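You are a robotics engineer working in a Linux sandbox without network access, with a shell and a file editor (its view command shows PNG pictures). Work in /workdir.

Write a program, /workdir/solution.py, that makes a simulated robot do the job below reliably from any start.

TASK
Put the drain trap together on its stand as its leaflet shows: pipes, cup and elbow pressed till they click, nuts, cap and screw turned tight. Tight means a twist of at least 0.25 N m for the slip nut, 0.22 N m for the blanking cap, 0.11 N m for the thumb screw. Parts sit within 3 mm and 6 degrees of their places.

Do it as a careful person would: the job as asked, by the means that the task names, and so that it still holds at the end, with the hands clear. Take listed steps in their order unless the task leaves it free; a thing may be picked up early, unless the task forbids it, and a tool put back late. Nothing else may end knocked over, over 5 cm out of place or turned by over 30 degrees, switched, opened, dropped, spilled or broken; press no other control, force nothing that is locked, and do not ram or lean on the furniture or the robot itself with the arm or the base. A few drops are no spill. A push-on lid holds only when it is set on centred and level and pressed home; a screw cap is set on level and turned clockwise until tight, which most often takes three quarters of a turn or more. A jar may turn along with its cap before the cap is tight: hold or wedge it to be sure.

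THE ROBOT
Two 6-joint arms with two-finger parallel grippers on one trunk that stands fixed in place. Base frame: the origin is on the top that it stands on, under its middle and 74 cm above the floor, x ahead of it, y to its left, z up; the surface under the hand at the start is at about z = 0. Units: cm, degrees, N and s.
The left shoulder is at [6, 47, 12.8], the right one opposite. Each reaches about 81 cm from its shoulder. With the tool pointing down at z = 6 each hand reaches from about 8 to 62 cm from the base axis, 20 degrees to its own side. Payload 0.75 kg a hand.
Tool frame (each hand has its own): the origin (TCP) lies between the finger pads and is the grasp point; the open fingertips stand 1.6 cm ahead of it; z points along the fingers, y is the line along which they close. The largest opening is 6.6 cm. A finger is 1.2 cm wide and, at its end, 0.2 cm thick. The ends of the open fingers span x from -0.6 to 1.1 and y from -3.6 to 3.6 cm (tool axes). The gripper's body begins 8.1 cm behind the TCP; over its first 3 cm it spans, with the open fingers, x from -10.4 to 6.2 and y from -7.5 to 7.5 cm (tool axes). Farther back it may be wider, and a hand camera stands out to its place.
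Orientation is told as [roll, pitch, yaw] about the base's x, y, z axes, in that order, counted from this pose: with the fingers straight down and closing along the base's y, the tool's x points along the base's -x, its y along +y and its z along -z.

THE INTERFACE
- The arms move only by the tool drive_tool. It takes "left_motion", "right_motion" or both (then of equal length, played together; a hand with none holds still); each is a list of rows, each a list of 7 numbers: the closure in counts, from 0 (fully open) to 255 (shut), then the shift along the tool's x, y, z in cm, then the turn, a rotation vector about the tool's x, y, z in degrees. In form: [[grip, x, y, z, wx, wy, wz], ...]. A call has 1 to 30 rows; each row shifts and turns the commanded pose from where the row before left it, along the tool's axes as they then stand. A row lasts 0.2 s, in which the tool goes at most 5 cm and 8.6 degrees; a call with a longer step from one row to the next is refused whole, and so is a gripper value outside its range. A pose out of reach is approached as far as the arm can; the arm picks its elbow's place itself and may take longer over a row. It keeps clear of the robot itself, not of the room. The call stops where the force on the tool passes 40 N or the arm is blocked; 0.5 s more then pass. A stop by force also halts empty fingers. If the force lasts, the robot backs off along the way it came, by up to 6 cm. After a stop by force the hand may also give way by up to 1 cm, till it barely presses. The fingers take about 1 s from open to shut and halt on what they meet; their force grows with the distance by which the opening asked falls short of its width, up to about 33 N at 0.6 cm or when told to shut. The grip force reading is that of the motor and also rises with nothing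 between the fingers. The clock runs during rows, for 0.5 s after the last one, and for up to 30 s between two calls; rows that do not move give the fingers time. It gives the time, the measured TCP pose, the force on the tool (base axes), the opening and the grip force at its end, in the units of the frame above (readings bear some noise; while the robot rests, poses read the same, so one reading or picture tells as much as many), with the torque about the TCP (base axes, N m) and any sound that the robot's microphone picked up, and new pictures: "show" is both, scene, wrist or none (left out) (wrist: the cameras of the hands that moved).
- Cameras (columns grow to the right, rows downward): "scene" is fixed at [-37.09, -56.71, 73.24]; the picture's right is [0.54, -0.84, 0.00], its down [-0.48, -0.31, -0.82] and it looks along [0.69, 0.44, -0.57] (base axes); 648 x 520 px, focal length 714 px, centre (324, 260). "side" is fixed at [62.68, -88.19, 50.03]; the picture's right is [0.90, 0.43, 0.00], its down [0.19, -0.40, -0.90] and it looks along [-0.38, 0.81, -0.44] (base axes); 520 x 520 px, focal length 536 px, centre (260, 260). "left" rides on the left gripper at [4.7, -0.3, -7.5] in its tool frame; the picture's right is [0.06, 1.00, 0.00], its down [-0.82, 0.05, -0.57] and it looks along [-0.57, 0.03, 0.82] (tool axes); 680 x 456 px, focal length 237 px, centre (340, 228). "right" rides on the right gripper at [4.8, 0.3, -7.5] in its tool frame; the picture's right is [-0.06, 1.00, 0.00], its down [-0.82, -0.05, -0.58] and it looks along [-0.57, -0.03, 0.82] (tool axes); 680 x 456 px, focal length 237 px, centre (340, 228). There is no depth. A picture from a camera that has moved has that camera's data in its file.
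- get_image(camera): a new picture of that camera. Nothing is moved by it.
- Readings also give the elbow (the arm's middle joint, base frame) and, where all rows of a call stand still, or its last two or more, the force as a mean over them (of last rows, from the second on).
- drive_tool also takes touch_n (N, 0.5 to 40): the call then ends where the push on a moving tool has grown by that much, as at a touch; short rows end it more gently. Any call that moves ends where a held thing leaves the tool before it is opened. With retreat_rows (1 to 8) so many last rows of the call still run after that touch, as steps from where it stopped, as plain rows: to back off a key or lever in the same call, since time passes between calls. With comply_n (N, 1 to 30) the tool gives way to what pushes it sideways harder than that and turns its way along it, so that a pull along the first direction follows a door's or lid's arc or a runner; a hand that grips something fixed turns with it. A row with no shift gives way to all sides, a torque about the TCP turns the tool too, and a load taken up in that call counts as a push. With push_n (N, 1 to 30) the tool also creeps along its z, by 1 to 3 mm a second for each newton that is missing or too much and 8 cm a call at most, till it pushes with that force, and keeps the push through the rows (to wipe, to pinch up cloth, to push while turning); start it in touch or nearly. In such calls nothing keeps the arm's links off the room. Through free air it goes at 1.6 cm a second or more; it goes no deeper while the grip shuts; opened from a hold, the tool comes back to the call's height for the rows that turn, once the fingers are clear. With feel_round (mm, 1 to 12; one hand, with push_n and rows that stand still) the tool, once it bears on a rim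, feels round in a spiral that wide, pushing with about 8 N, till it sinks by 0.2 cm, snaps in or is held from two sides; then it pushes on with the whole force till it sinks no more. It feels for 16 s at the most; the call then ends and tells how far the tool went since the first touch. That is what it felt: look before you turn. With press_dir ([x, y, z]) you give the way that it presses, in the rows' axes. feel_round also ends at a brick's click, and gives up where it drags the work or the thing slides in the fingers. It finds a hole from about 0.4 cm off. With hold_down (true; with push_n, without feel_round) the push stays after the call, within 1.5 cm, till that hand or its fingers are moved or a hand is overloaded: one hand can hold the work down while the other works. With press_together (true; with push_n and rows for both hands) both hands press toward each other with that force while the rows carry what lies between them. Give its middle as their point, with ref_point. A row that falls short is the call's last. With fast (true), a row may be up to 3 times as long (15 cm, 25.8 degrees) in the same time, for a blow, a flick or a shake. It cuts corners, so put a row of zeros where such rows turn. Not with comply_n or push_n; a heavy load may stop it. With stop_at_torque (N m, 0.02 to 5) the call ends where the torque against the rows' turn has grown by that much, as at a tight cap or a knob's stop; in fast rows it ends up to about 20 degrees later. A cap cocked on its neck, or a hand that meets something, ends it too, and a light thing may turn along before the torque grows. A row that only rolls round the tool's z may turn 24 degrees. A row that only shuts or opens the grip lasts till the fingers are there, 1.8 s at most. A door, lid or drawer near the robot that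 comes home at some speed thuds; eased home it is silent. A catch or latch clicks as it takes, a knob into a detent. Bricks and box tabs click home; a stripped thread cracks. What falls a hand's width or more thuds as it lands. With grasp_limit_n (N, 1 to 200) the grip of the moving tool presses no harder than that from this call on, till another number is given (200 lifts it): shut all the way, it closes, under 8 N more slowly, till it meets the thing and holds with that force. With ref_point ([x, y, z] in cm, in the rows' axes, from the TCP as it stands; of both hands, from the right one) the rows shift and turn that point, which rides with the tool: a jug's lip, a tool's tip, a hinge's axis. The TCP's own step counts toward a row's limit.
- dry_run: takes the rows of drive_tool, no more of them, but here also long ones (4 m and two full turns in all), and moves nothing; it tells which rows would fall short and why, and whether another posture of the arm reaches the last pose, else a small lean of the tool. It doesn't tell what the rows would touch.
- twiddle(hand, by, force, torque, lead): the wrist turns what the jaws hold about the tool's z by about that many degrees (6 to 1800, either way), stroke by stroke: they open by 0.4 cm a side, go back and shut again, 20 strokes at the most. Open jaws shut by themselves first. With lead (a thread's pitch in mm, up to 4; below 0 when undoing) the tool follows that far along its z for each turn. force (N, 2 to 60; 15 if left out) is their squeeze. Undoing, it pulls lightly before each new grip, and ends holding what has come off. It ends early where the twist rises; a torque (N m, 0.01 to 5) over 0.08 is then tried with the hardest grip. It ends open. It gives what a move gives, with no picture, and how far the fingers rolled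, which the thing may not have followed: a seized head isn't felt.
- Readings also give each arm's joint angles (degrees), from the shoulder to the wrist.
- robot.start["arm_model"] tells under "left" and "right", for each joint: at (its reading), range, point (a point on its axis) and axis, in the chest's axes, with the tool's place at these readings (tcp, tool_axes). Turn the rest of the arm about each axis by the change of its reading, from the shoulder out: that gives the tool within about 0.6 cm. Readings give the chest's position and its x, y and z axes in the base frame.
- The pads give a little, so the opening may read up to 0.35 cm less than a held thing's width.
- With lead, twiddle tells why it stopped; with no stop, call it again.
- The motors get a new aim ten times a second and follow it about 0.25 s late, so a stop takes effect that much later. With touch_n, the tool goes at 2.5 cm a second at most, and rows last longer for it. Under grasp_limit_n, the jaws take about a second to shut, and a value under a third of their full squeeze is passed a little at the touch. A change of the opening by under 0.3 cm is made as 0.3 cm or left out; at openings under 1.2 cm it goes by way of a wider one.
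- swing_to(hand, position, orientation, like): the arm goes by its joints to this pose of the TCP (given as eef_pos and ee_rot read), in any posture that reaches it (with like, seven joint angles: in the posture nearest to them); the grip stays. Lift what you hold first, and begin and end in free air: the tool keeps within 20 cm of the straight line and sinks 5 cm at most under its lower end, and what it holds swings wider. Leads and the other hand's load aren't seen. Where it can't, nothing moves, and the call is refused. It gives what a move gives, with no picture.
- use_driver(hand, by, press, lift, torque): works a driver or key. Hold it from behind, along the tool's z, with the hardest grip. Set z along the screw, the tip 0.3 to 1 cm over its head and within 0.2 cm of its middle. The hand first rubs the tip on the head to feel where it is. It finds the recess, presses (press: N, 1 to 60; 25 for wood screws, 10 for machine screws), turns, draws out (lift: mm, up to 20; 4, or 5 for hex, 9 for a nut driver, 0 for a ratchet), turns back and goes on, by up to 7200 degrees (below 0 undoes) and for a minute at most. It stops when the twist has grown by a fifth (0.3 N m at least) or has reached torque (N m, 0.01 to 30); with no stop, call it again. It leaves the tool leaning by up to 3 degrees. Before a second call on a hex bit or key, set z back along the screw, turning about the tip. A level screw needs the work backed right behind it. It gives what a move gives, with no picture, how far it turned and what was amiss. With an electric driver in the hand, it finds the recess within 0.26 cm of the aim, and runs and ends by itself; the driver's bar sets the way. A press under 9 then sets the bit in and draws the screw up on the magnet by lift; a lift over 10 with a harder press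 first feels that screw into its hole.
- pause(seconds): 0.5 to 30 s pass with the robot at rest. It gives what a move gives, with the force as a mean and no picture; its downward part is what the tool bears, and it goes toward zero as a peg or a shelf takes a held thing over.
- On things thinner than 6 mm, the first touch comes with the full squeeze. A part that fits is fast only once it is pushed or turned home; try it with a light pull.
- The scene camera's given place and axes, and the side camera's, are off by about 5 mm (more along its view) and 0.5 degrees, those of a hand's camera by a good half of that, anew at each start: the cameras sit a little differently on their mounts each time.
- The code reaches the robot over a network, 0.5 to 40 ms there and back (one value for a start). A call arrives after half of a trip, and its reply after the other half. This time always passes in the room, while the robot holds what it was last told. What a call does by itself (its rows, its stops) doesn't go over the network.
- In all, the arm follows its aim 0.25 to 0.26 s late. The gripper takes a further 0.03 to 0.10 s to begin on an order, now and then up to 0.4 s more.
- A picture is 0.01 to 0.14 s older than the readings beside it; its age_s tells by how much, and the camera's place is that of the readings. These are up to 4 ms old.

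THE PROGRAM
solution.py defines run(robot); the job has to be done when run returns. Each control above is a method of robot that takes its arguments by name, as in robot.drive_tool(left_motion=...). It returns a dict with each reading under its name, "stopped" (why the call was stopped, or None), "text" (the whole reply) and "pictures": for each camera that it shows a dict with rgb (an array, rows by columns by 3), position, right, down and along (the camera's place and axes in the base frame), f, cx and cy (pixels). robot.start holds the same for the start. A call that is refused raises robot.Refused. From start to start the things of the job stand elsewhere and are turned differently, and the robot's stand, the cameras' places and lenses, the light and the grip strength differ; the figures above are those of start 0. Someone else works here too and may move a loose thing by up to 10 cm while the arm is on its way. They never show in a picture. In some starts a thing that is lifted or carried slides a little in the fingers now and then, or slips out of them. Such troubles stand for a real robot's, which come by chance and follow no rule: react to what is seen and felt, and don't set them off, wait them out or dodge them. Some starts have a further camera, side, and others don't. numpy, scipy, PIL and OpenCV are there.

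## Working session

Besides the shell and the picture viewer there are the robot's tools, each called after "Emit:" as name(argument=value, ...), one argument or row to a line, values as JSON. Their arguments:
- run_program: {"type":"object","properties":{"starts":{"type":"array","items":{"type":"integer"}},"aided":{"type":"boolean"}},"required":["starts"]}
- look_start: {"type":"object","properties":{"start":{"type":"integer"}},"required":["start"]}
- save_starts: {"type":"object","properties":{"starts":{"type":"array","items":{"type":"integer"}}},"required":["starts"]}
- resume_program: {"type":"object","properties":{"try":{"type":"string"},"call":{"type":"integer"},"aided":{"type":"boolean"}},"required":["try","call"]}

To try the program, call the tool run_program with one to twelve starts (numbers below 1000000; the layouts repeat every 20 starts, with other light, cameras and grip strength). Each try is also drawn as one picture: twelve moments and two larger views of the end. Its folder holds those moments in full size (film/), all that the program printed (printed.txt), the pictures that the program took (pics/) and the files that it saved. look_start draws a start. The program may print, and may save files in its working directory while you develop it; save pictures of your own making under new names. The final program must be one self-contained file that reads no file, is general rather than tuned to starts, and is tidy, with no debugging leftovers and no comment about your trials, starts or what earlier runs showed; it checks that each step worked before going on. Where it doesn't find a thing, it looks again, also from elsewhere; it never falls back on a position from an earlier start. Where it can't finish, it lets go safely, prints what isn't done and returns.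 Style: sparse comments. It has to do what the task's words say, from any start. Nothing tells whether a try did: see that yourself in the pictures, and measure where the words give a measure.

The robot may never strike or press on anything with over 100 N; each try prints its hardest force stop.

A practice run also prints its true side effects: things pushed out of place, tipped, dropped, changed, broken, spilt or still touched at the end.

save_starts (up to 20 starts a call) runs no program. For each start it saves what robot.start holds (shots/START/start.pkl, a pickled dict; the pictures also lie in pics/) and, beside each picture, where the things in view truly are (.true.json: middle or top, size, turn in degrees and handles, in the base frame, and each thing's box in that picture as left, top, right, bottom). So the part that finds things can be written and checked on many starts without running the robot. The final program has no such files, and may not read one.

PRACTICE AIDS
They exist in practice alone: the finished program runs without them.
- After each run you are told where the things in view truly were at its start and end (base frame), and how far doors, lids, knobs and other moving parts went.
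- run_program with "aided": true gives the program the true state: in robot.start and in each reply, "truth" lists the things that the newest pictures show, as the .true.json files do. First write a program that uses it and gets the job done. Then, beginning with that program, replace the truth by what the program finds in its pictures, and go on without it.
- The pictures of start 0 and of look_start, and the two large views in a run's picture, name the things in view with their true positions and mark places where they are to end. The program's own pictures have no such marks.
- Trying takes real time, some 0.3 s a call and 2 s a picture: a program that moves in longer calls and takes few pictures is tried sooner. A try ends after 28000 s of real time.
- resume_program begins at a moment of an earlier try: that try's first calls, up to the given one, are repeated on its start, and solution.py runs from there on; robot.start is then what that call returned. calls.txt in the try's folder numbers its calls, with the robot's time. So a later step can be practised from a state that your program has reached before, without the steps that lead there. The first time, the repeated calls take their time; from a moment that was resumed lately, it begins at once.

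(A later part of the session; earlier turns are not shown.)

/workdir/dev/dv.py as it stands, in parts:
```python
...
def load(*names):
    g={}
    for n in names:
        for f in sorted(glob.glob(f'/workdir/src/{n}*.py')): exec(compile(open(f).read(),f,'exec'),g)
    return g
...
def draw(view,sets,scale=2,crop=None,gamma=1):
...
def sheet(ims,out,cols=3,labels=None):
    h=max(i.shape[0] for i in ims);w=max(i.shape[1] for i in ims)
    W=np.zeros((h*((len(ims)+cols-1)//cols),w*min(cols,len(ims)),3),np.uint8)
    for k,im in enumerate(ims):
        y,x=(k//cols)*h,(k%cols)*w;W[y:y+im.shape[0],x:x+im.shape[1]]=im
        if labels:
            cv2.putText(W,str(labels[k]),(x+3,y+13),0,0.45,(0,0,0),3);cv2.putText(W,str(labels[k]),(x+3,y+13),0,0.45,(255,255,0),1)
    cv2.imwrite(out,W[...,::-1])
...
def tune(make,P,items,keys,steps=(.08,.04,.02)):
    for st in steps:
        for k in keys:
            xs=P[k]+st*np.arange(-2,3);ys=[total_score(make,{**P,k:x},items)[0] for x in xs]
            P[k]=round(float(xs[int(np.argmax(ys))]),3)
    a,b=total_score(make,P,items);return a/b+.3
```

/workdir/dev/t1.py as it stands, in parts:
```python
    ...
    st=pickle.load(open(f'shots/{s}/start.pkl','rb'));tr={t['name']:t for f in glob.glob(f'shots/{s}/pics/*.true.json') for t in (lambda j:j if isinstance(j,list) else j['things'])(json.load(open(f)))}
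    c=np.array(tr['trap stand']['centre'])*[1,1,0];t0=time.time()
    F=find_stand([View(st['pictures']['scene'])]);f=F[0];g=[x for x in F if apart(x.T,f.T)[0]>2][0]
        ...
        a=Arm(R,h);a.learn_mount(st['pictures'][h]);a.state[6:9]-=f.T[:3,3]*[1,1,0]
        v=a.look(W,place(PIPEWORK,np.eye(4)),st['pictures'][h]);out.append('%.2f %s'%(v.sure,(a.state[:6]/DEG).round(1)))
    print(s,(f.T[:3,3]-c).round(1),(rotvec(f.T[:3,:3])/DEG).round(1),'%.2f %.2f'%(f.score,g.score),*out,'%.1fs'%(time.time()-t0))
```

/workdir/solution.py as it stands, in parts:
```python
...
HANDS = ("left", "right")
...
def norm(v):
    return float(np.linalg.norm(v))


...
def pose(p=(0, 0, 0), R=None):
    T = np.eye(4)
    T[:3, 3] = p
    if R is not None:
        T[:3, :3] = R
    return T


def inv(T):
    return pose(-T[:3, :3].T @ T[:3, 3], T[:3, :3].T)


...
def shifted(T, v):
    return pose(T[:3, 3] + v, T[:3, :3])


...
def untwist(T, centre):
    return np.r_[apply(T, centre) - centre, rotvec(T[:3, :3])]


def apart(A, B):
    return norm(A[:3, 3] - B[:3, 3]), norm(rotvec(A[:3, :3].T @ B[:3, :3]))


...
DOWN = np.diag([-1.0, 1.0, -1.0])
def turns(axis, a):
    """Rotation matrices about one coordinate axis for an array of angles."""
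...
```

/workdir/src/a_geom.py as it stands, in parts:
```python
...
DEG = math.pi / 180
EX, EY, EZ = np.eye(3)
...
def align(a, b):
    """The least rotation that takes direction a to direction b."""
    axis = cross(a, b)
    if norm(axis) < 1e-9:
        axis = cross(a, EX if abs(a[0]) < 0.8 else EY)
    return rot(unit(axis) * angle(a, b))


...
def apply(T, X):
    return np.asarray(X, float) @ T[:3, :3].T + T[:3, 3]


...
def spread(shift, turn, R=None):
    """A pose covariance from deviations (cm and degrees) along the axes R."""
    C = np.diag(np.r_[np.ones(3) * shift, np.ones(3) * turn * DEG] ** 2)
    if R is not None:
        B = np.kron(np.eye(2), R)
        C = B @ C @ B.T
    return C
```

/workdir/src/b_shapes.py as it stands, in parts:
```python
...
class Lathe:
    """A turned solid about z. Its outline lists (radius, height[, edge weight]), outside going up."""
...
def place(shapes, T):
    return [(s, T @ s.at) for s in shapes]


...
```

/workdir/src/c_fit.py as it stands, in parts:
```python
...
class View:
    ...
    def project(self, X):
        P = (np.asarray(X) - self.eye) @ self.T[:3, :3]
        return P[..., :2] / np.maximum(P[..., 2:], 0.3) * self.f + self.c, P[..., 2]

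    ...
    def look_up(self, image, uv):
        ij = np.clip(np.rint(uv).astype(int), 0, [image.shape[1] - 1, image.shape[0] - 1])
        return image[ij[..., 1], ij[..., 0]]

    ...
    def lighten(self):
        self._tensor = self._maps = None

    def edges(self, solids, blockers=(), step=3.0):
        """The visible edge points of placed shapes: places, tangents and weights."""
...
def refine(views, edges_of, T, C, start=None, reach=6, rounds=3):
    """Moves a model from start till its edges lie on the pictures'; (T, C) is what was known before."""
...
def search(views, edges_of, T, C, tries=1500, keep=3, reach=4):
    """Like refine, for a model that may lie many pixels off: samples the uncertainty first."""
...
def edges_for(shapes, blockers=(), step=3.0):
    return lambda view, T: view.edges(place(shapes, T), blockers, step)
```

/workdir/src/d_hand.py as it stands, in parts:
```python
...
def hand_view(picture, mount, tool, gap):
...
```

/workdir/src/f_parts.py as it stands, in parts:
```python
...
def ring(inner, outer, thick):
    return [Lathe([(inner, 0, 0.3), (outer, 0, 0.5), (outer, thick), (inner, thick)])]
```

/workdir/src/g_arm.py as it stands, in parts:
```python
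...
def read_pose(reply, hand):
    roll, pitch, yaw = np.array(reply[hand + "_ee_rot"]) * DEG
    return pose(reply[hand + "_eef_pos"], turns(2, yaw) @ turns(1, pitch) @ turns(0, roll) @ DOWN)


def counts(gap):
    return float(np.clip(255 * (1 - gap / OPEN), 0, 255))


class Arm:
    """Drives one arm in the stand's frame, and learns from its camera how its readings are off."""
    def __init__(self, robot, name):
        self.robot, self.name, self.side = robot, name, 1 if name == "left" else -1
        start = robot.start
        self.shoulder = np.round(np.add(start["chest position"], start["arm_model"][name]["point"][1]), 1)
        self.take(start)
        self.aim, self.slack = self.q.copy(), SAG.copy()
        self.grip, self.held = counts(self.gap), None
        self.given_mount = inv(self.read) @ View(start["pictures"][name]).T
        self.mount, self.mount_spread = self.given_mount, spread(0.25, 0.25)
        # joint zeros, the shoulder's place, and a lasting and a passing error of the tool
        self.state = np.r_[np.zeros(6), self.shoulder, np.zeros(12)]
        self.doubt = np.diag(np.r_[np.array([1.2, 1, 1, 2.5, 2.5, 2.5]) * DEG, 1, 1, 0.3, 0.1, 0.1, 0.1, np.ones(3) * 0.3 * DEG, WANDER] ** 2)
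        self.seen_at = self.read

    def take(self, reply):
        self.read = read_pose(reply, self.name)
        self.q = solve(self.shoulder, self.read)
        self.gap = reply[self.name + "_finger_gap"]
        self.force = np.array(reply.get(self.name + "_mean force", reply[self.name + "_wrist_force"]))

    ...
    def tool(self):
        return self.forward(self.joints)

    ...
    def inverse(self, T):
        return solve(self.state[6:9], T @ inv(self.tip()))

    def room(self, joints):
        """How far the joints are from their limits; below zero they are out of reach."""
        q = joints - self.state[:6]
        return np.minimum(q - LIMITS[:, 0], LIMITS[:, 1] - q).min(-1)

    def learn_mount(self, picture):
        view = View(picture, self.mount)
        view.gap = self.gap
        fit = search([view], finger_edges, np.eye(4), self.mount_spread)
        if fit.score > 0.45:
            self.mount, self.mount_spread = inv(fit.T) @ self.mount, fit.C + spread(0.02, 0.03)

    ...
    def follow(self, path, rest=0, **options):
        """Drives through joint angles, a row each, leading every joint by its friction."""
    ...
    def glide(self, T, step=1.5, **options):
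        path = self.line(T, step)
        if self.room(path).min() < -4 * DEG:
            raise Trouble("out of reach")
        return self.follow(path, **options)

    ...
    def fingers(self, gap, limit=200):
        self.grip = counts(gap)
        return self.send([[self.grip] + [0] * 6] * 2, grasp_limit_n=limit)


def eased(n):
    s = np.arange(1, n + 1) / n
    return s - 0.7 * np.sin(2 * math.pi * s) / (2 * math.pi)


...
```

```bash
cd /workdir; python3 - <<'E'
s=open('dev/t1.py').read()
s=s.replace("c=np.array(tr['trap stand']['centre'])*[1,1,0]","c=(np.array(tr['waste gasket']['centre'])-[-3.5,20,0] if 'waste gasket' in tr else np.array(tr['trap stand']['centre']))*[1,1,0]")
s=s.replace("out.append('%.2f %s'%(v.sure,(a.state[:6]/DEG).round(1)))","out.append('%.2f %s'%(v.sure,(a.state[6:9]+c-a.shoulder).round(1)))")
open('dev/t1.py','w').write(s)
E
python3 dev/t1.py
```

```text
0 [-0.7 -0.6 -0.6] [-0.4  0.2  0.1] 0.66 0.30 0.58 [ 0.1  0.7 -0. ] 0.64 [-0.6  0.3 -0.1] 0.6s
1 [ 0.2 -0.1 -0.3] [ 0.2 -0.3  0.5] 0.65 0.34 0.66 [ 0.  -0.2  0. ] 0.65 [-0.1  0.2 -0. ] 0.5s
2 [ 1.1  0.5 -0.3] [-0.1 -0.4 -0.1] 0.70 0.33 0.65 [-0.8 -0.2 -0. ] 0.65 [-0.3 -0.2  0. ] 0.5s
3 [-0.2  0.6  0.8] [ 0.4 -0.3  0.5] 0.57 0.38 0.69 [-0.1 -0.2 -0. ] 0.71 [ 0.7 -0.6  0. ] 0.6s
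4 [-1.   0.6 -0.1] [0.4 0.1 0.5] 0.58 0.29 0.64 [-0.7 -0.6 -0.1] 0.67 [ 0.9 -0.2  0.1] 0.6s
5 [-0.5 -2.4 -0.6] [-0.5  0.1  0.3] 0.55 0.29 0.65 [-0.2  0.4 -0. ] 0.65 [-0.3  0.5 -0.1] 0.6s
6 [-1.2  0.3 -0.3] [ 0.3  0.4 -0.1] 0.67 0.31 0.71 [-0.   0.4 -0.1] 0.00 [ 1.2 -0.3  0. ] 0.5s
7 [-1.   0.1 -0.2] [ 0.  -0.1  0.5] 0.68 0.34 0.70 [ 0.1  0.7 -0.1] 0.69 [ 0.2 -0.8 -0. ] 0.6s
8 [0.4 0.3 1.5] [ 0.6 -0.1  0.1] 0.67 0.37 0.72 [-0.2 -0.3  0. ] 0.63 [-0.7  0.5  0. ] 0.6s
9 [ 0.4 -1.6 -0.8] [-0.5 -0.  -0.2] 0.51 0.24 0.68 [0.2 0.5 0.1] 0.60 [0.  0.7 0. ] 0.6s
10 [-1.2  1.6  0.6] [0.5 0.  0.6] 0.60 0.29 0.73 [ 0.  -0.8 -0.1] 0.00 [ 1.2 -1.6  0. ] 0.5s
11 [-0.4  0.4 -0. ] [-0.1 -0.   0.3] 0.62 0.27 0.73 [-0.6  0.3 -0.1] 0.65 [-0.   0.2  0. ] 0.6s
12 [-1.2  0.2  0.4] [0.  0.2 0.2] 0.67 0.39 0.70 [-0.2  0.2 -0.1] 0.65 [ 0.7 -0.2  0. ] 0.6s
13 [-1.7  0.1 -0.1] [0.1 0.1 0.4] 0.64 0.31 0.72 [1.  0.3 0. ] 0.60 [ 0.1 -0.3 -0.1] 0.6s
14 [-0.6 -0.4 -1.2] [-0.5 -0.   0.2] 0.64 0.33 0.72 [1.  0.2 0.1] 0.58 [ 0.  -0.2 -0. ] 0.5s
15 [-0.4  0.2 -0.3] [-0.1  0.1 -0.3] 0.63 0.33 0.72 [-0.  -0.1 -0. ] 0.70 [ 0.3 -0.4 -0. ] 0.5s
16 [-1.6  0.8 -0.4] [-0.1  0.3  1.1] 0.69 0.33 0.61 [ 0.4  0.4 -0.1] 0.00 [ 1.6 -0.8  0. ] 0.5s
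17 [1.  1.1 1. ] [ 0.5 -0.2 -0.1] 0.62 0.33 0.70 [-0.9  0.2 -0.1] 0.65 [-0.3  0.   0. ] 0.6s
18 [-0.7 -0.3 -0.1] [-0.3  0.  -0.1] 0.57 0.33 0.76 [0.4 0.  0. ] 0.00 [0.7 0.3 0. ] 0.6s
19 [-0.7  0.2 -0.1] [ 0.  -0.   0.3] 0.66 0.37 0.68 [-0.1  0.2 -0.1] 0.00 [ 0.7 -0.2  0. ] 0.5s
```

```bash
cd /workdir; sed -i 's/\* DEG, 1, 1, 0.3, 0.1, 0.1, 0.1,/* DEG, 1.4, 1.4, 0.3, 0.1, 0.1, 0.1,/' src/g_arm.py; cat > dev/e5.py <<'E'

import pickle
RINGS=place(ring(1.66,2.04,.6),pose((-3.5,28,1.8)))+place(ring(1.66,2.04,.6),pose((-3.5,-28,1.8)))+place(ring(1.93,2.86,.4),pose((-3.5,20,1.8)))+place(ring(.73,1.27,.4),pose((-3.5,-20,1.8)))
W=place([BOARD,PLATE]+MOUTHS,np.eye(4))+RINGS;BL=place(PIPEWORK,np.eye(4))
def hand(p,yaw=0,pitch=0): return pose(p,turns(2,yaw*DEG)@DOWN@turns(1,-pitch*DEG))
def run(robot):
    A={h:Arm(robot,h) for h in HANDS};log=[]
    for h,a in A.items():
        a.learn_mount(robot.start['pictures'][h]);a.state[6:9]-=(32.3,-5.5,0);a.look(W,BL,robot.start['pictures'][h])
    def trav(a,T):
        j=a.inverse(T)
        if a.room(j)<0: print('unreachable',T[:3,3],(j/DEG).round());return False
        n=int(np.abs(j-a.joints).max()/(5*DEG))+2
        r=a.follow(a.joints+eased(n)[:,None]*(j-a.joints),rest=1)
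        if r['stopped']: print(r['stopped'])
        return True
    def look(a,tag):
        b=a.tool;v=a.look(W,BL);d=untwist(a.tool@inv(b),b[:3,3]);v.lighten()
        print(tag,a.name,'sure %.2f'%v.sure,d[:3].round(2),(d[3:]/DEG).round(2))
        log.append(dict(tag=tag,hand=a.name,rgb=v.rgb,T=v.T,free=v.free,f=v.f,c=v.c,sure=v.sure,tools={h:(x.tool,x.gap) for h,x in A.items()}))
    L,R=A['left'],A['right']
    trav(L,hand((2,30,22)));look(L,'park')
    for p,yaw in(((3,-7.5,19),50),((3,1,17),0),((5,-20,12),20),((0,-7.5,16),100)):
        T=hand(p,yaw);trav(R,T);look(R,'pos')
        for dz in (0,-1,-2):
            T2=shifted(T,(0,0,dz));out=[]
            for k in range(3):
                R.glide(T2,rest=1);out.append((R.tool[:3,3]-T2[:3,3]).round(2))
            print(dz,*out,round(apart(R.tool,T2)[1]/DEG,2),(R.slack/DEG).round(2))
    trav(R,hand((5,-22,22),60))
    for p,yaw in(((3,15,19),-50),((5,25,12),-20),((6,18,20),0)):
        trav(L,hand(p,yaw));look(L,'pos')
    for y,z,pitch in((-6,21,35),(-4,14,50)):
        trav(R,hand((8,y,z),90,pitch))
        for yaw,gap in((0,6.6),(-45,3),(-90,3),(-180,0),(90,6.6)):
            L.grip=counts(gap)
            if trav(L,hand((8,14,15),yaw)): L.fingers(gap);look(R,'hand');
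        trav(L,hand((8,14,15),0));look(L,'pos')
    pickle.dump(log,open('log.pkl','wb'))
E
cat > dev/mock.py <<'E'
"""Kinematic stand-in that only checks that a program does not crash."""
import sys,runpy,pickle,numpy as np,os
from scipy.spatial.transform import Rotation as Rot
D=np.diag([-1.,1,-1])
class Refused(Exception): pass
class Mock:
    Refused=Refused
    def __init__(s,n):
        s.start=pickle.load(open(f'/workdir/shots/{n}/start.pkl','rb'));s.T={};s.M={};s.gap={}
        for h in('left','right'):
            T=np.eye(4);T[:3,:3]=Rot.from_euler('xyz',s.start[h+'_ee_rot'],degrees=True).as_matrix()@D;T[:3,3]=s.start[h+'_eef_pos'];s.T[h]=T
            p=s.start['pictures'][h];C=np.eye(4);C[:3,:3]=np.column_stack([p[k] for k in('right','down','along')]);C[:3,3]=p['position'];s.M[h]=np.linalg.inv(T)@C;s.gap[h]=6.6
        s.n=0
    def reply(s):
        r=dict(stopped=None,text='',t=0);s.n+=1
        for h,T in s.T.items():
            r.update({h+'_eef_pos':T[:3,3].tolist(),h+'_ee_rot':Rot.from_matrix(T[:3,:3]@D).as_euler('xyz',degrees=True).tolist(),h+'_finger_gap':s.gap[h],h+'_wrist_force':[0,0,0],h+'_torque':[0,0,0],h+'_finger_force':0})
        return r
    def drive_tool(s,**k):
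        for h in s.T:
            rows=k.get(h+'_motion')
            if rows is None: continue
            assert 1<=len(rows)<=30
            for r in rows:
                assert len(r)==7 and 0<=r[0]<=255 and np.linalg.norm(r[1:4])<=5 and np.linalg.norm(r[4:])<=8.6,r
                S=np.eye(4);S[:3,3]=r[1:4];S[:3,:3]=Rot.from_rotvec(r[4:],degrees=True).as_matrix();s.T[h]=s.T[h]@S;s.gap[h]=6.6*(1-r[0]/255)
        return s.reply()
    def twiddle(s,**k): return s.reply()
    def pause(s,**k): return s.reply()
    def get_image(s,camera):
        p=dict(s.start['pictures'][camera])
        if camera in s.T:
            C=s.T[camera]@s.M[camera];p.update(position=C[:3,3],right=C[:3,0],down=C[:3,1],along=C[:3,2],rgb=np.zeros_like(p['rgb']))
        return dict(pictures={camera:p})
if __name__=='__main__':
    os.makedirs('/tmp/mock',exist_ok=True);os.chdir('/tmp/mock');m=Mock(int(sys.argv[1]));runpy.run_path('/workdir/solution.py')['run'](m);print('calls',m.n)
E
cat src/[a-g]_*.py dev/e5.py > solution.py; python3 dev/mock.py 7 | grep -v sure | tail -20
```

```text
0 [-0.28  0.04  1.42] [ 0.18 -0.1  -0.85] [-0.26  0.04  1.37] 1.54 [-0.03 -0.09  0.1  -0.05 -0.07 -0.05]
-1 [ 0.17 -0.12 -0.9 ] [-0.23  0.06  1.34] [ 0.18 -0.12 -0.92] 1.0 [ 0.04 -0.45 -0.11  0.06  0.08  0.06]
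-2 [-0.25  0.03  0.95] [ 0.25 -0.04 -0.39] [-0.26  0.02  0.87] 1.3 [-0.03 -0.04 -0.14 -0.06  0.11 -0.06]
0 [-0.01 -0.13  1.  ] [ 0.08  0.03 -0.56] [-0.07 -0.1   0.99] 1.3 [-0.09 -0.03 -0.11 -0.06  0.08  0.05]
-1 [ 0.07 -0.01 -0.94] [-0.08 -0.04  1.54] [ 0.07 -0.02 -1.02] 1.04 [-0.09 -0.43 -0.14  0.06  0.11 -0.06]
-2 [-0.08 -0.04  1.12] [ 0.09  0.02 -0.5 ] [-0.08 -0.05  1.03] 1.31 [-0.09 -0.03 -0.15 -0.06  0.11  0.06]
0 [ 0.01  0.21 -0.57] [ 0.05 -0.21  0.44] [-0.02  0.21 -0.61] 1.22 [-0.04 -0.03  0.08 -0.06 -0.06 -0.05]
-1 [ 0.04 -0.21  0.42] [-0.04  0.2  -0.63] [ 0.03 -0.21  0.41] 0.9 [ 0.03  0.37 -0.11  0.06  0.08  0.06]
-2 [-0.23  0.07 -0.98] [ 0.27 -0.04  0.92] [-0.26  0.04 -1.05] 1.41 [-0.03 -0.03 -0.14 -0.06  0.11 -0.06]
0 [-0.06 -0.14  0.79] [ 0.11  0.06 -0.43] [-0.11 -0.11  0.79] 1.33 [-0.09 -0.03 -0.11 -0.06  0.08 -0.06]
-1 [ 0.05 -0.05 -0.8 ] [-0.03  0.05  1.33] [ 0.03 -0.07 -0.88] 1.06 [-0.09 -0.43 -0.14  0.06  0.11  0.06]
-2 [-0.09 -0.03  0.91] [ 0.13  0.06 -0.37] [-0.1  -0.06  0.82] 1.34 [-0.09 -0.03 -0.15 -0.06  0.11 -0.06]
calls 71
```

Emit:
run_program(
  starts=[7],
  aided=true,
)

```text
start 7: the program ran to its end; ended at 137 s after 91 calls; force stops 0; side effects: none; picture: runs/008_start7/film.png
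truly, at the start (base frame, cm): pipe seal middle [28.8, 22.5, 2.1], turned -90.0 degrees; pipe seal middle [28.8, -33.5, 2.1], turned -90.0 degrees; branch washer middle [28.8, -25.5, 2.0], turned -90.0 degrees; waste gasket middle [28.8, 14.5, 2.0], turned -90.0 degrees; waste flange middle [43.3, -4.4, 1.7], turned -171.0 degrees; strainer dome middle [44.8, -18.3, 2.8], turned 19.0 degrees; long pipe middle [53.3, 6.4, 2.4], turned -180.0 degrees; short pipe middle [43.8, 4.1, 2.4], turned 128.0 degrees; slip nut middle [33.2, 31.7, 1.0], turned -68.0 degrees; slip nut middle [42.3, -34.3, 1.9], turned 93.0 degrees; outlet elbow middle [53.8, -34.3, 1.7], turned -81.0 degrees; blanking cap middle [53.2, -25.6, 1.0], turned -178.0 degrees; waste cup middle [48.1, 19.3, 3.0], turned -54.0 degrees; thumb screw middle [53.0, -10.6, 0.9], turned 35.0 degrees; trap stand middle [32.3, -5.5, 5.9], turned -90.0 degrees; trap parts board middle [37.3, -5.5, 1.1], turned -90.0 degrees
truly, at the end (base frame, cm): pipe seal middle [28.8, 22.5, 2.1], turned -90.0 degrees; pipe seal middle [28.8, -33.5, 2.1], turned -90.0 degrees; branch washer middle [28.8, -25.5, 2.0], turned -90.0 degrees; waste gasket middle [28.8, 14.5, 2.0], turned -90.0 degrees; waste flange middle [43.3, -4.4, 1.7], turned -171.0 degrees; strainer dome middle [44.8, -18.3, 2.8], turned 19.0 degrees; long pipe middle [53.3, 6.4, 2.4], turned -180.0 degrees; short pipe middle [43.8, 4.1, 2.4], turned 128.0 degrees; slip nut middle [33.2, 31.7, 1.0], turned -68.0 degrees; slip nut middle [42.3, -34.3, 1.9], turned 93.0 degrees; outlet elbow middle [53.8, -34.3, 1.7], turned -81.0 degrees; blanking cap middle [53.2, -25.6, 1.0], turned -178.0 degrees; waste cup middle [48.1, 19.3, 3.0], turned -54.0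 degrees; thumb screw middle [53.0, -10.6, 0.9], turned 35.0 degrees; trap stand middle [32.3, -5.5, 5.9], turned -90.0 degrees; trap parts board middle [37.3, -5.5, 1.1], turned -90.0 degrees
park left sure 0.73 [-0.08 -0.04  0.01] [0.05 0.16 0.04]
pos right sure 0.68 [-0.01 -0.06 -0.02] [-0.14  0.12 -0.01]
0 [-0.07  0.04 -0.08] [-0.01 -0.05 -0.08] [-0.01 -0.08  0.14] 0.26 [-0.01 -0.14 -0.06 -0.14 -0.03  0.07]
-1 [0.08 0.04 0.01] [-0.   -0.13 -0.07] [-0.01  0.01 -0.08] 0.15 [ 0.06 -0.14 -0.05 -0.09  0.02  0.11]
-2 [-0.05  0.09 -0.15] [ 0.06 -0.05 -0.18] [ 0.05 -0.03 -0.08] 0.25 [ 0.05 -0.32 -0.08  0.01  0.14 -0.04]
pos right sure 0.63 [ 0.08 -0.09 -0.05] [-0.02  0.05 -0.03]
0 [ 0.06 -0.01  0.01] [-0.07  0.06  0.  ] [0.02 0.01 0.08] 0.16 [ 0.06 -0.35  0.1   0.04  0.02 -0.02]
-1 [0.05 0.09 0.18] [ 0.01  0.02 -0.11] [-0.01 -0.01 -0.09] 0.19 [ 0.01 -0.49  0.39  0.15 -0.05 -0.06]
-2 [-0.12  0.04 -0.19] [0.03 0.06 0.01] [ 0.09 -0.04  0.02] 0.4 [ 0.   -0.72  0.66  0.13 -0.13  0.01]
pos right sure 0.72 [-0.07 -0.1  -0.01] [-0.08  0.03  0.26]
0 [-0.22 -0.08  0.06] [-0.04 -0.02  0.06] [-0.04 -0.02  0.04] 0.26 [ 0.04 -0.2   0.09 -0.38  0.06  0.15]
-1 [0.02 0.05 0.05] [ 0.03 -0.03 -0.09] [-0.13 -0.01 -0.08] 0.59 [ 0.06 -0.31  0.15 -0.43 -0.12  0.24]
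-2 [0.05 0.03 0.08] [-0.03 -0.18 -0.07] [-0.    0.08 -0.04] 0.41 [ 0.07 -0.27  0.14 -0.45 -0.1   0.16]
pos right sure 0.65 [0.02 0.08 0.05] [ 0.17 -0.14 -0.18]
0 [-0.02 -0.16  0.04] [ 0.02 -0.05  0.03] [ 0.16  0.11 -0.02] 0.57 [ 0.05 -0.3   0.21 -0.14 -0.09  0.15]
-1 [-0.07  0.02 -0.12] [-0.07  0.    0.09] [-0.03  0.02 -0.08] 0.02 [-0.   -0.28  0.15 -0.12 -0.12  0.04]
-2 [ 0.03  0.02 -0.01] [ 0.11 -0.03 -0.04] [ 0.04 -0.05 -0.11] 0.11 [ 0.05 -0.33  0.15 -0.01 -0.12  0.07]
pos left sure 0.78 [-0.02 -0.02  0.05] [ 0.02 -0.04  0.13]
pos left sure 0.69 [-0.11  0.02  0.04] [ 0.2  -0.04 -0.07]
pos left sure 0.68 [ 0.03  0.1  -0.03] [-0.03  0.06  0.2 ]
hand right sure 0.61 [ 0.18  0.03 -0.04] [-0.05 -0.33  0.14]
hand right sure 0.64 [0.04 0.04 0.04] [ 0.08 -0.05  0.01]
hand right sure 0.63 [0.03 0.03 0.01] [ 0.04 -0.02 -0.  ]
hand right sure 0.64 [ 0.03  0.03 -0.01] [0.03 0.01 0.02]
hand right sure 0.63 [ 0.02  0.06 -0.09] [-0.01  0.08  0.01]
pos left sure 0.76 [-0.02 -0.02  0.03] [-0.03 -0.01 -0.09]
hand right sure 0.57 [ 0.05  0.07 -0.07] [-0.19 -0.21 -0.07]
hand right sure 0.57 [ 0.01 -0.05 -0.1 ] [-0.08  0.09 -0.04]
hand right sure 0.57 [ 0.01 -0.03 -0.08] [-0.04  0.06 -0.06]
hand right sure 0.57 [ 0.02 -0.03 -0.08] [-0.06  0.05 -0.06]
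hand right sure 0.57 [ 0.03 -0.02 -0.15] [-0.08  0.14 -0.08]
pos left sure 0.68 [-0.01  0.   -0.01] [ 0.02 -0.01  0.02]
```

```bash
cd /workdir; head -c 1200 runs/008_start7/printed.txt
```

```text
park left sure 0.73 [-0.08 -0.04  0.01] [0.05 0.16 0.04]
pos right sure 0.68 [-0.01 -0.06 -0.02] [-0.14  0.12 -0.01]
0 [-0.07  0.04 -0.08] [-0.01 -0.05 -0.08] [-0.01 -0.08  0.14] 0.26 [-0.01 -0.14 -0.06 -0.14 -0.03  0.07]
-1 [0.08 0.04 0.01] [-0.   -0.13 -0.07] [-0.01  0.01 -0.08] 0.15 [ 0.06 -0.14 -0.05 -0.09  0.02  0.11]
-2 [-0.05  0.09 -0.15] [ 0.06 -0.05 -0.18] [ 0.05 -0.03 -0.08] 0.25 [ 0.05 -0.32 -0.08  0.01  0.14 -0.04]
pos right sure 0.63 [ 0.08 -0.09 -0.05] [-0.02  0.05 -0.03]
0 [ 0.06 -0.01  0.01] [-0.07  0.06  0.  ] [0.02 0.01 0.08] 0.16 [ 0.06 -0.35  0.1   0.04  0.02 -0.02]
-1 [0.05 0.09 0.18] [ 0.01  0.02 -0.11] [-0.01 -0.01 -0.09] 0.19 [ 0.01 -0.49  0.39  0.15 -0.05 -0.06]
-2 [-0.12  0.04 -0.19] [0.03 0.06 0.01] [ 0.09 -0.04  0.02] 0.4 [ 0.   -0.72  0.66  0.13 -0.13  0.01]
pos right sure 0.72 [-0.07 -0.1  -0.01] [-0.08  0.03  0.26]
0 [-0.22 -0.08  0.06] [-0.04 -0.02  0.06] [-0.04 -0.02  0.04] 0.26 [ 0.04 -0.2   0.09 -0.38  0.06  0.15]
-1 [0.02 0.05 0.05] [ 0.03 -0.03 -0.09] [-0.13 -0.01 -0.08] 0.59 [ 0.06 -0.31  0.15 -0.43 -0.12  0.24]
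-2 [0.05 0.03 0.08] [-0.03 -0.18 -0.07] [-0.    0.08 -0.04] 0.41 [ 0.07 -0.27  0.14 -0.45 -0.1   0.16]
pos right sure 0.65 [0.02 0.08 
```

```bash
cd /workdir; cat >> dev/dv.py <<'E'
def view_of(G,e):
    v=G['View'](dict(rgb=e['rgb'],f=e['f'],cx=e['c'][0]+.5,cy=e['c'][1]+.5),e['T']);v.free=e['free'];v.e=e;return v
E
cat > dev/h1.py <<'E'
from dv import *
G=load('a','b','c','d','e','f','g');globals().update(G)
L=[e for e in pickle.load(open('runs/008_start7/log.pkl','rb')) if e['tag']=='hand']
ims=[]
for k in (0,2,3,5,7,9):
    v=view_of(G,L[k]);T,gap=L[k]['tools']['left']
    ax=np.array([(0,0,z) for z in range(-24,3,2)]);P=np.array([(x,0,-8.1) for x in range(-10,7,2)]+[(0,y,-8.1) for y in np.arange(-7.5,8,2.5)])
    ims.append(draw(v,[apply(T,ax),apply(T,P)],1.5,(140,90,540,456),.55)[::-1,::-1])
sheet(ims,'v/a.png',3)
E
python3 dev/h1.py
```

```text
(no output)
```

View /workdir/v/a.png

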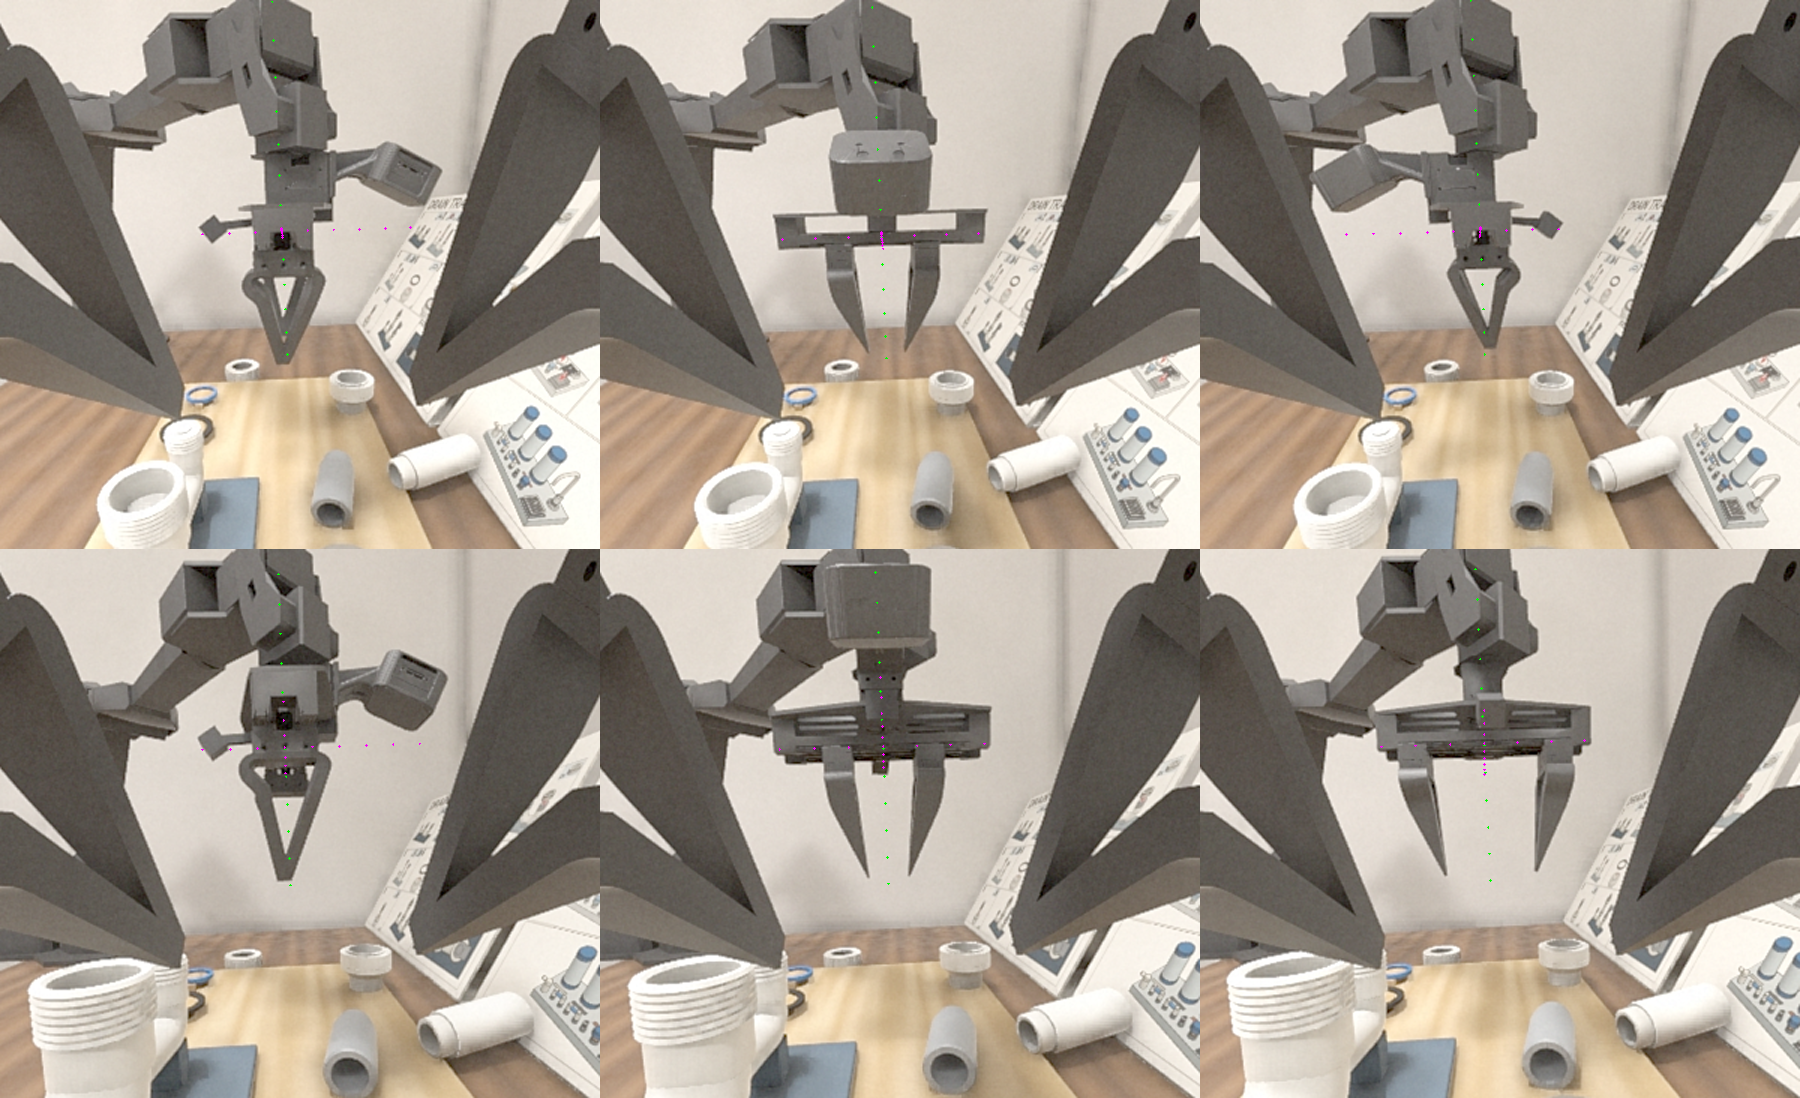

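```bash
cd /workdir; cat >> dev/dv.py <<'E'
def truth_of(s):
    """true things of a layout in the stand frame"""
    out=[]
    for f in glob.glob(f'/workdir/shots/{s%20}/pics/*.true.json'):
        j=json.load(open(f))
        for t in (j if isinstance(j,list) else j['things']):
            if not any(o['name']==t['name'] and o['centre']==t['centre'] for o in out): out.append(t)
    by={t['name']:np.array(t['centre']) for t in out}
    c=(by['waste gasket']-[-3.5,20,0] if 'waste gasket' in by else by['trap stand'])*[1,1,0]
    return [dict(t,centre=np.array(t['centre'])-c) for t in out],c
E
cat > dev/p1.py <<'E'
from dv import *
G=load('a','b','c','d','e','f','g');globals().update(G)
V={3:[],7:[],11:[],13:[]}
for c in pickle.load(open('dev/cal.pkl','rb')):
    v=hand_view(c['r']['pictures'][c['h']],c['M'],inv(c['Tw'])@c['true'],6.6);V[c['s']].append(v)
V[7]+=[view_of(G,e) for e in pickle.load(open('runs/008_start7/log.pkl','rb'))]
pickle.dump({s:[dict(rgb=v.rgb,T=v.T,free=v.free,f=v.f,c=v.c) for v in vs] for s,vs in V.items()},open('dev/views.pkl','wb'))
ims=[]
for name in('waste flange','strainer dome','waste cup','outlet elbow'):
    C=[]
    for s,vs in V.items():
        for t in truth_of(s)[0]:
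            if t['name']==name:
                for v in vs:
                    uv,d=v.project(t['centre'])
                    if d>3 and 40<uv[0]<640 and 30<uv[1]<426 and v.look_up(v.free,uv+np.array([[0,0],[1,0],[-1,0],[0,1],[0,-1]])*500/d).all(): C.append((norm(v.eye-t['centre']),v,t,uv,d))
    C.sort(key=lambda c:c[0]);seen=[]
    for _,v,t,uv,d in C:
        if len(seen)<6 and all(norm(v.eye-e)>3 for e in seen):
            seen.append(v.eye);r=int(3.8*v.f/d);ims.append(cv2.resize(draw(v,[],4,(uv[0]-r,uv[1]-r,uv[0]+r,uv[1]+r),.8),(270,270),interpolation=cv2.INTER_CUBIC)[::-1,::-1])
sheet(ims,'v/a.png',6)
E
python3 dev/p1.py
```

```text
(no output)
```

View /workdir/v/a.png

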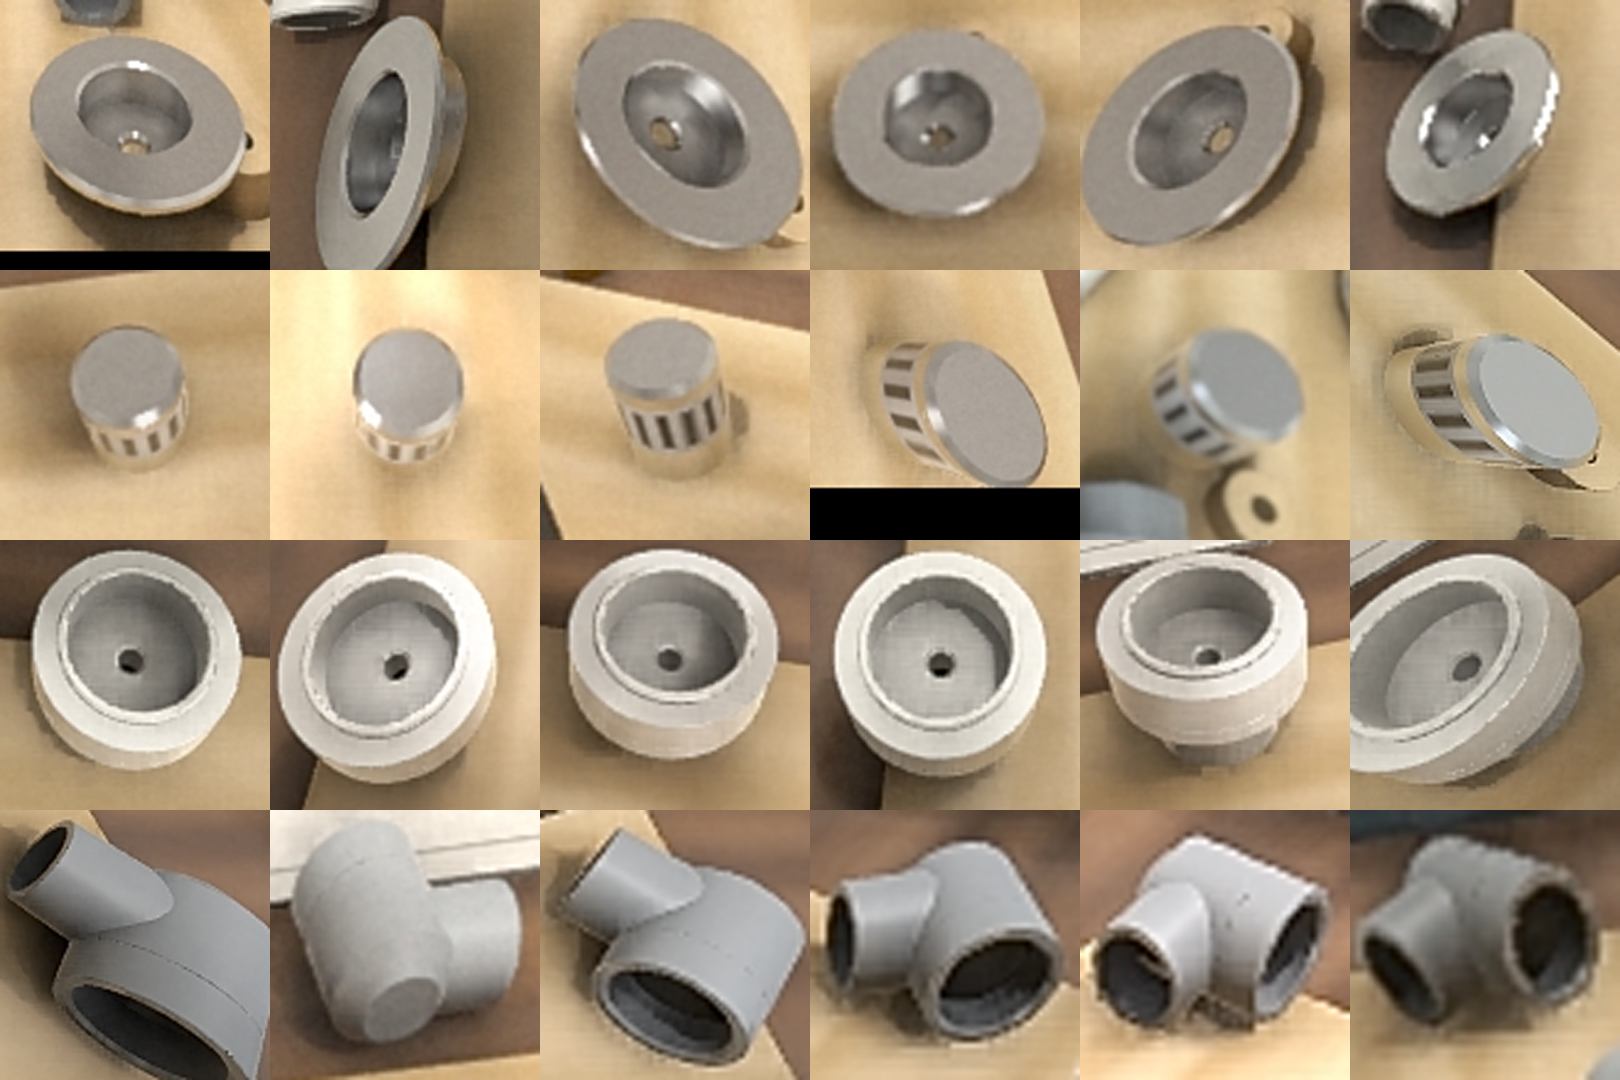

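```bash
cd /workdir; cat > dev/p2.py <<'E'
from dv import *
G=load('a','b','c','d','e','f','g');globals().update(G)
V={s:[view_of(G,e) for e in es] for s,es in pickle.load(open('dev/views.pkl','rb')).items()}
O=lambda P:type('P',(),P)
def pipe(P):
    g=O(P);return [Lathe([(g.ri,0),(g.ro-g.c,0,.5),(g.ro,g.c,.5),(g.ro,g.L-g.n),(g.rn,g.L-g.n,.5),(g.rn,g.L-g.c2,.5),(g.rn-g.c2,g.L,.5),(g.ri,g.L)])]
def nut(P):
    g=O(P);return [Lathe([(g.rb,0),(g.ro,0),(g.ro,g.h-g.c,.5),(g.ro-g.c,g.h,.5),(g.ri,g.h),(g.ri,g.h-g.t,.5),(g.rb,g.h-g.t,0)])]
def cap(P):
    g=O(P);return [Lathe([(0,1.3),(1.4,1.3,0),(1.4,0),(g.ro,0),(g.ro,g.h-g.c,.5),(g.ro-g.c,g.h,.5),(0,g.h)])]
def cup(P):
    g=O(P);return [Lathe([(g.rh,1.2,0),(1.36,1.2,0),(1.36,0),(g.rl,0),(g.rl,g.z1,.3),(g.ro,g.z1),(g.ro,g.z2),(g.rp,g.z2,.5),(g.rp,g.h,.5),(g.ri,g.h),(g.ri,g.zf,.5),(g.rh,g.zf)])]
def flange(P):
    g=O(P);return [Lathe([(g.rh,0,.5),(g.rl,0),(g.rl,g.z1,.3),(g.ro,g.z1,.5),(g.ro,g.h-g.c,.5),(g.ro-g.c,g.h,.5),(g.ri,g.h),(g.ri,g.zf,.5),(g.rh,g.zf)])]
def dome(P):
    g=O(P);return [Lathe([(0,3.3),(1.1,3.3,0),(1.1,0),(g.ro,0),(g.ro,g.h-g.c,.5),(g.ro-g.c,g.h,.7),(0,g.h)])]
def screw(P):
    g=O(P);return [Lathe([(0,0),(g.rt,0),(g.rt,g.z1,.3),(g.rs,g.z1),(g.rs,g.z2,.3),(g.ro,g.z2),(g.ro,g.h-g.c,.5),(g.ro-g.c,g.h,.5),(0,g.h)])]
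def elbow(P):
    g=O(P);return [Lathe([(0,1.2),(g.ri,1.2,0),(g.ri,0),(g.ro,0),(g.ro,g.z1,.5),(g.rt,g.h,.5),(0,g.h)]),Lathe([(0,1),(g.r2,1,0),(g.r2,g.L),(g.i2,g.L),(g.i2,1.9,0),(0,1.9)],pose((0,0,g.zo),align(EZ,EX)))]
M={'long pipe':(pipe,dict(ri=1.05,ro=1.55,c=.1,c2=.08,L=8.2,n=1.1,rn=1.3)),'short pipe':(pipe,dict(ri=1.05,ro=1.55,c=.1,c2=.08,L=6.2,n=1.1,rn=1.3)),
'slip nut':(nut,dict(rb=2.2,ro=2.48,h=2.,c=.1,ri=1.66,t=.35)),'blanking cap':(cap,dict(ro=1.8,h=1.9,c=.1)),
'waste cup':(cup,dict(rh=.33,rl=1.7,z1=2.0,ro=2.6,z2=4.0,rp=1.85,h=4.25,ri=1.68,zf=2.8)),'waste flange':(flange,dict(rh=.35,rl=1.6,z1=1.25,ro=2.8,h=1.6,c=.1,ri=1.48,zf=.3)),
'strainer dome':(dome,dict(ro=1.42,h=3.8,c=.18)),'thumb screw':(screw,dict(rt=.3,z1=1.,rs=.58,z2=2.6,ro=.9,h=4.1,c=.08)),
'outlet elbow':(elbow,dict(ri=1.38,ro=1.75,z1=3.9,rt=.9,h=4.6,r2=1.25,i2=.98,L=3.25,zo=2.7))}
BL=place([BOARD,PLATE]+MOUTHS+PIPEWORK,np.eye(4));ims=[];res={}
for name,(make,P) in M.items():
    if len(sys.argv)>1 and not any(a in name for a in sys.argv[1:]): continue
    inst=[]
    for s,vs in V.items():
        for t in truth_of(s)[0]:
            if t['name']!=name: continue
            c=t['centre'];use=[]
            for v in sorted(vs,key=lambda v:norm(v.eye-c)):
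                uv,d=v.project(c)
                if d>3 and norm(v.eye-c)<28 and 25<uv[0]<655 and 20<uv[1]<436 and v.look_up(v.free,uv) and len(use)<6 and all(norm(v.eye-u.eye)>2 for u in use): use.append(v)
            if len(use)<2: continue
            mid=np.array([.75*(name[0]=='o'),0,t['size'][2]/2]);sh=make(P);H=[]
            for az in (np.arange(0,360,20) if t['tilt']>3 else [0]):
                for ro in ((90,-90) if name[0]=='o' else (0,)):
                    T=pose(c,turns(2,az*DEG)@turns(1,t['tilt']*DEG)@turns(2,ro*DEG))
                    H.append(search(use[:3],lambda v,T:v.edges(place(sh,T@pose(-mid)),BL),T,spread((.5,.5,.2),(5,5,8)),200,1))
            f=max(H,key=lambda f:f.score);inst.append([use,f.T@pose(-mid),c,mid])
            for v in use: v._maps=None
    for it in range(3):
        for i in inst:
            f=refine(i[0],edges_for(make(P),BL),i[1],spread(.2,3),reach=3);i[1]=f.T;i[4:]=[f.score]
        sc=tune(make,P,[(v,i[1],BL) for i in inst if i[4]>.3 for v in i[0]],list(P),(.08,.03) if it<2 else (.015,))
    print(name,'%.2f'%sc,P,[(round(i[4],2),(apply(i[1],i[3])-i[2]).round(1).tolist()) for i in inst])
    C=sorted([(norm(v.eye-i[2]),k,v,i) for k,i in enumerate(inst) for v in i[0]],key=lambda c:c[0])
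    for _,k,v,i in C[:4]:
        uv,d=v.project(apply(i[1],i[3]));r=int((make(P)[0].radius+.5)*v.f/d)
        ims.append(cv2.resize(draw(v,[v.edges(place(make(P),i[1]),BL)[0]],130/r,(uv[0]-r,uv[1]-r,uv[0]+r,uv[1]+r),.8),(260,260))[::-1,::-1])
    for vs in V.values():
        for v in vs: v.lighten()
sheet(ims,'v/a.png',8)
E
time python3 dev/p2.py
```

```text
long pipe 0.50 {'ri': 1.21, 'ro': 1.595, 'c': 0.27, 'c2': 0.065, 'L': 8.2, 'n': 1.24, 'rn': 1.33} [(0.53, [-0.1, 0.0, 0.2])]
short pipe 0.44 {'ri': 1.115, 'ro': 1.61, 'c': 0.16, 'c2': 0.035, 'L': 6.185, 'n': 1.21, 'rn': 1.35} [(0.53, [0.0, 0.0, 0.1]), (0.5, [0.1, 0.1, 0.0]), (0.51, [0.1, -0.1, 0.0]), (0.35, [0.1, 0.0, 0.1])]
slip nut 0.70 {'rb': 2.23, 'ro': 2.605, 'h': 1.955, 'c': 0.02, 'ri': 1.625, 't': -0.01} [(0.78, [0.0, 0.0, 0.2]), (0.75, [0.0, -0.0, 0.1]), (0.7, [-0.0, 0.0, 0.2]), (0.67, [0.1, -0.2, -0.1])]
blanking cap 0.50 {'ro': 1.77, 'h': 1.775, 'c': 0.02} [(0.66, [0.0, -0.0, 0.2]), (0.55, [-0.0, -0.1, 0.1]), (0.47, [0.1, -0.1, -0.0]), (0.4, [0.1, -0.0, 0.1])]
waste cup 0.61 {'rh': 0.33, 'rl': 1.845, 'z1': 2.06, 'ro': 2.675, 'z2': 4.015, 'rp': 1.8, 'h': 4.235, 'ri': 1.805, 'zf': 2.625} [(0.65, [-0.0, 0.1, 0.1]), (0.71, [0.0, 0.0, 0.1]), (0.67, [0.1, 0.1, 0.1]), (0.54, [-0.0, 0.1, 0.3])]
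waste flange 0.55 {'rh': 0.365, 'rl': 1.605, 'z1': 1.5, 'ro': 2.91, 'h': 1.52, 'c': 0.02, 'ri': 1.51, 'zf': -0.095} [(0.58, [0.1, 0.1, -0.1]), (0.59, [0.0, 0.0, -0.1])]
strainer dome 0.35 {'ro': 1.45, 'h': 3.83, 'c': 0.165} [(0.42, [0.1, 0.0, 0.0]), (0.32, [0.0, 0.0, 0.1])]
thumb screw 0.43 {'rt': 0.22, 'z1': 1.08, 'rs': 0.535, 'z2': 2.57, 'ro': 0.82, 'h': 4.04, 'c': 0.005} [(0.44, [-0.0, -0.1, 0.2])]/workdir/src/b_shapes.py:14: RuntimeWarning: invalid value encountered in divide
  self.normal = np.c_[d[:, 1], -d[:, 0]] / np.linalg.norm(d, axis=1)[:, None]
Traceback (most recent call last):
  File "/workdir/dev/p2.py", line 48, in <module>
    sc=tune(make,P,[(v,i[1],BL) for i in inst if i[4]>.3 for v in i[0]],list(P),(.08,.03) if it<2 else (.015,))
  File "/workdir/dev/dv.py", line 81, in tune
    a,b=total_score(make,P,items);return a/b+.3
                                         ~^~
ZeroDivisionError: division by zero

real	0m15.367s
user	0m18.838s
sys	0m0.196s
```

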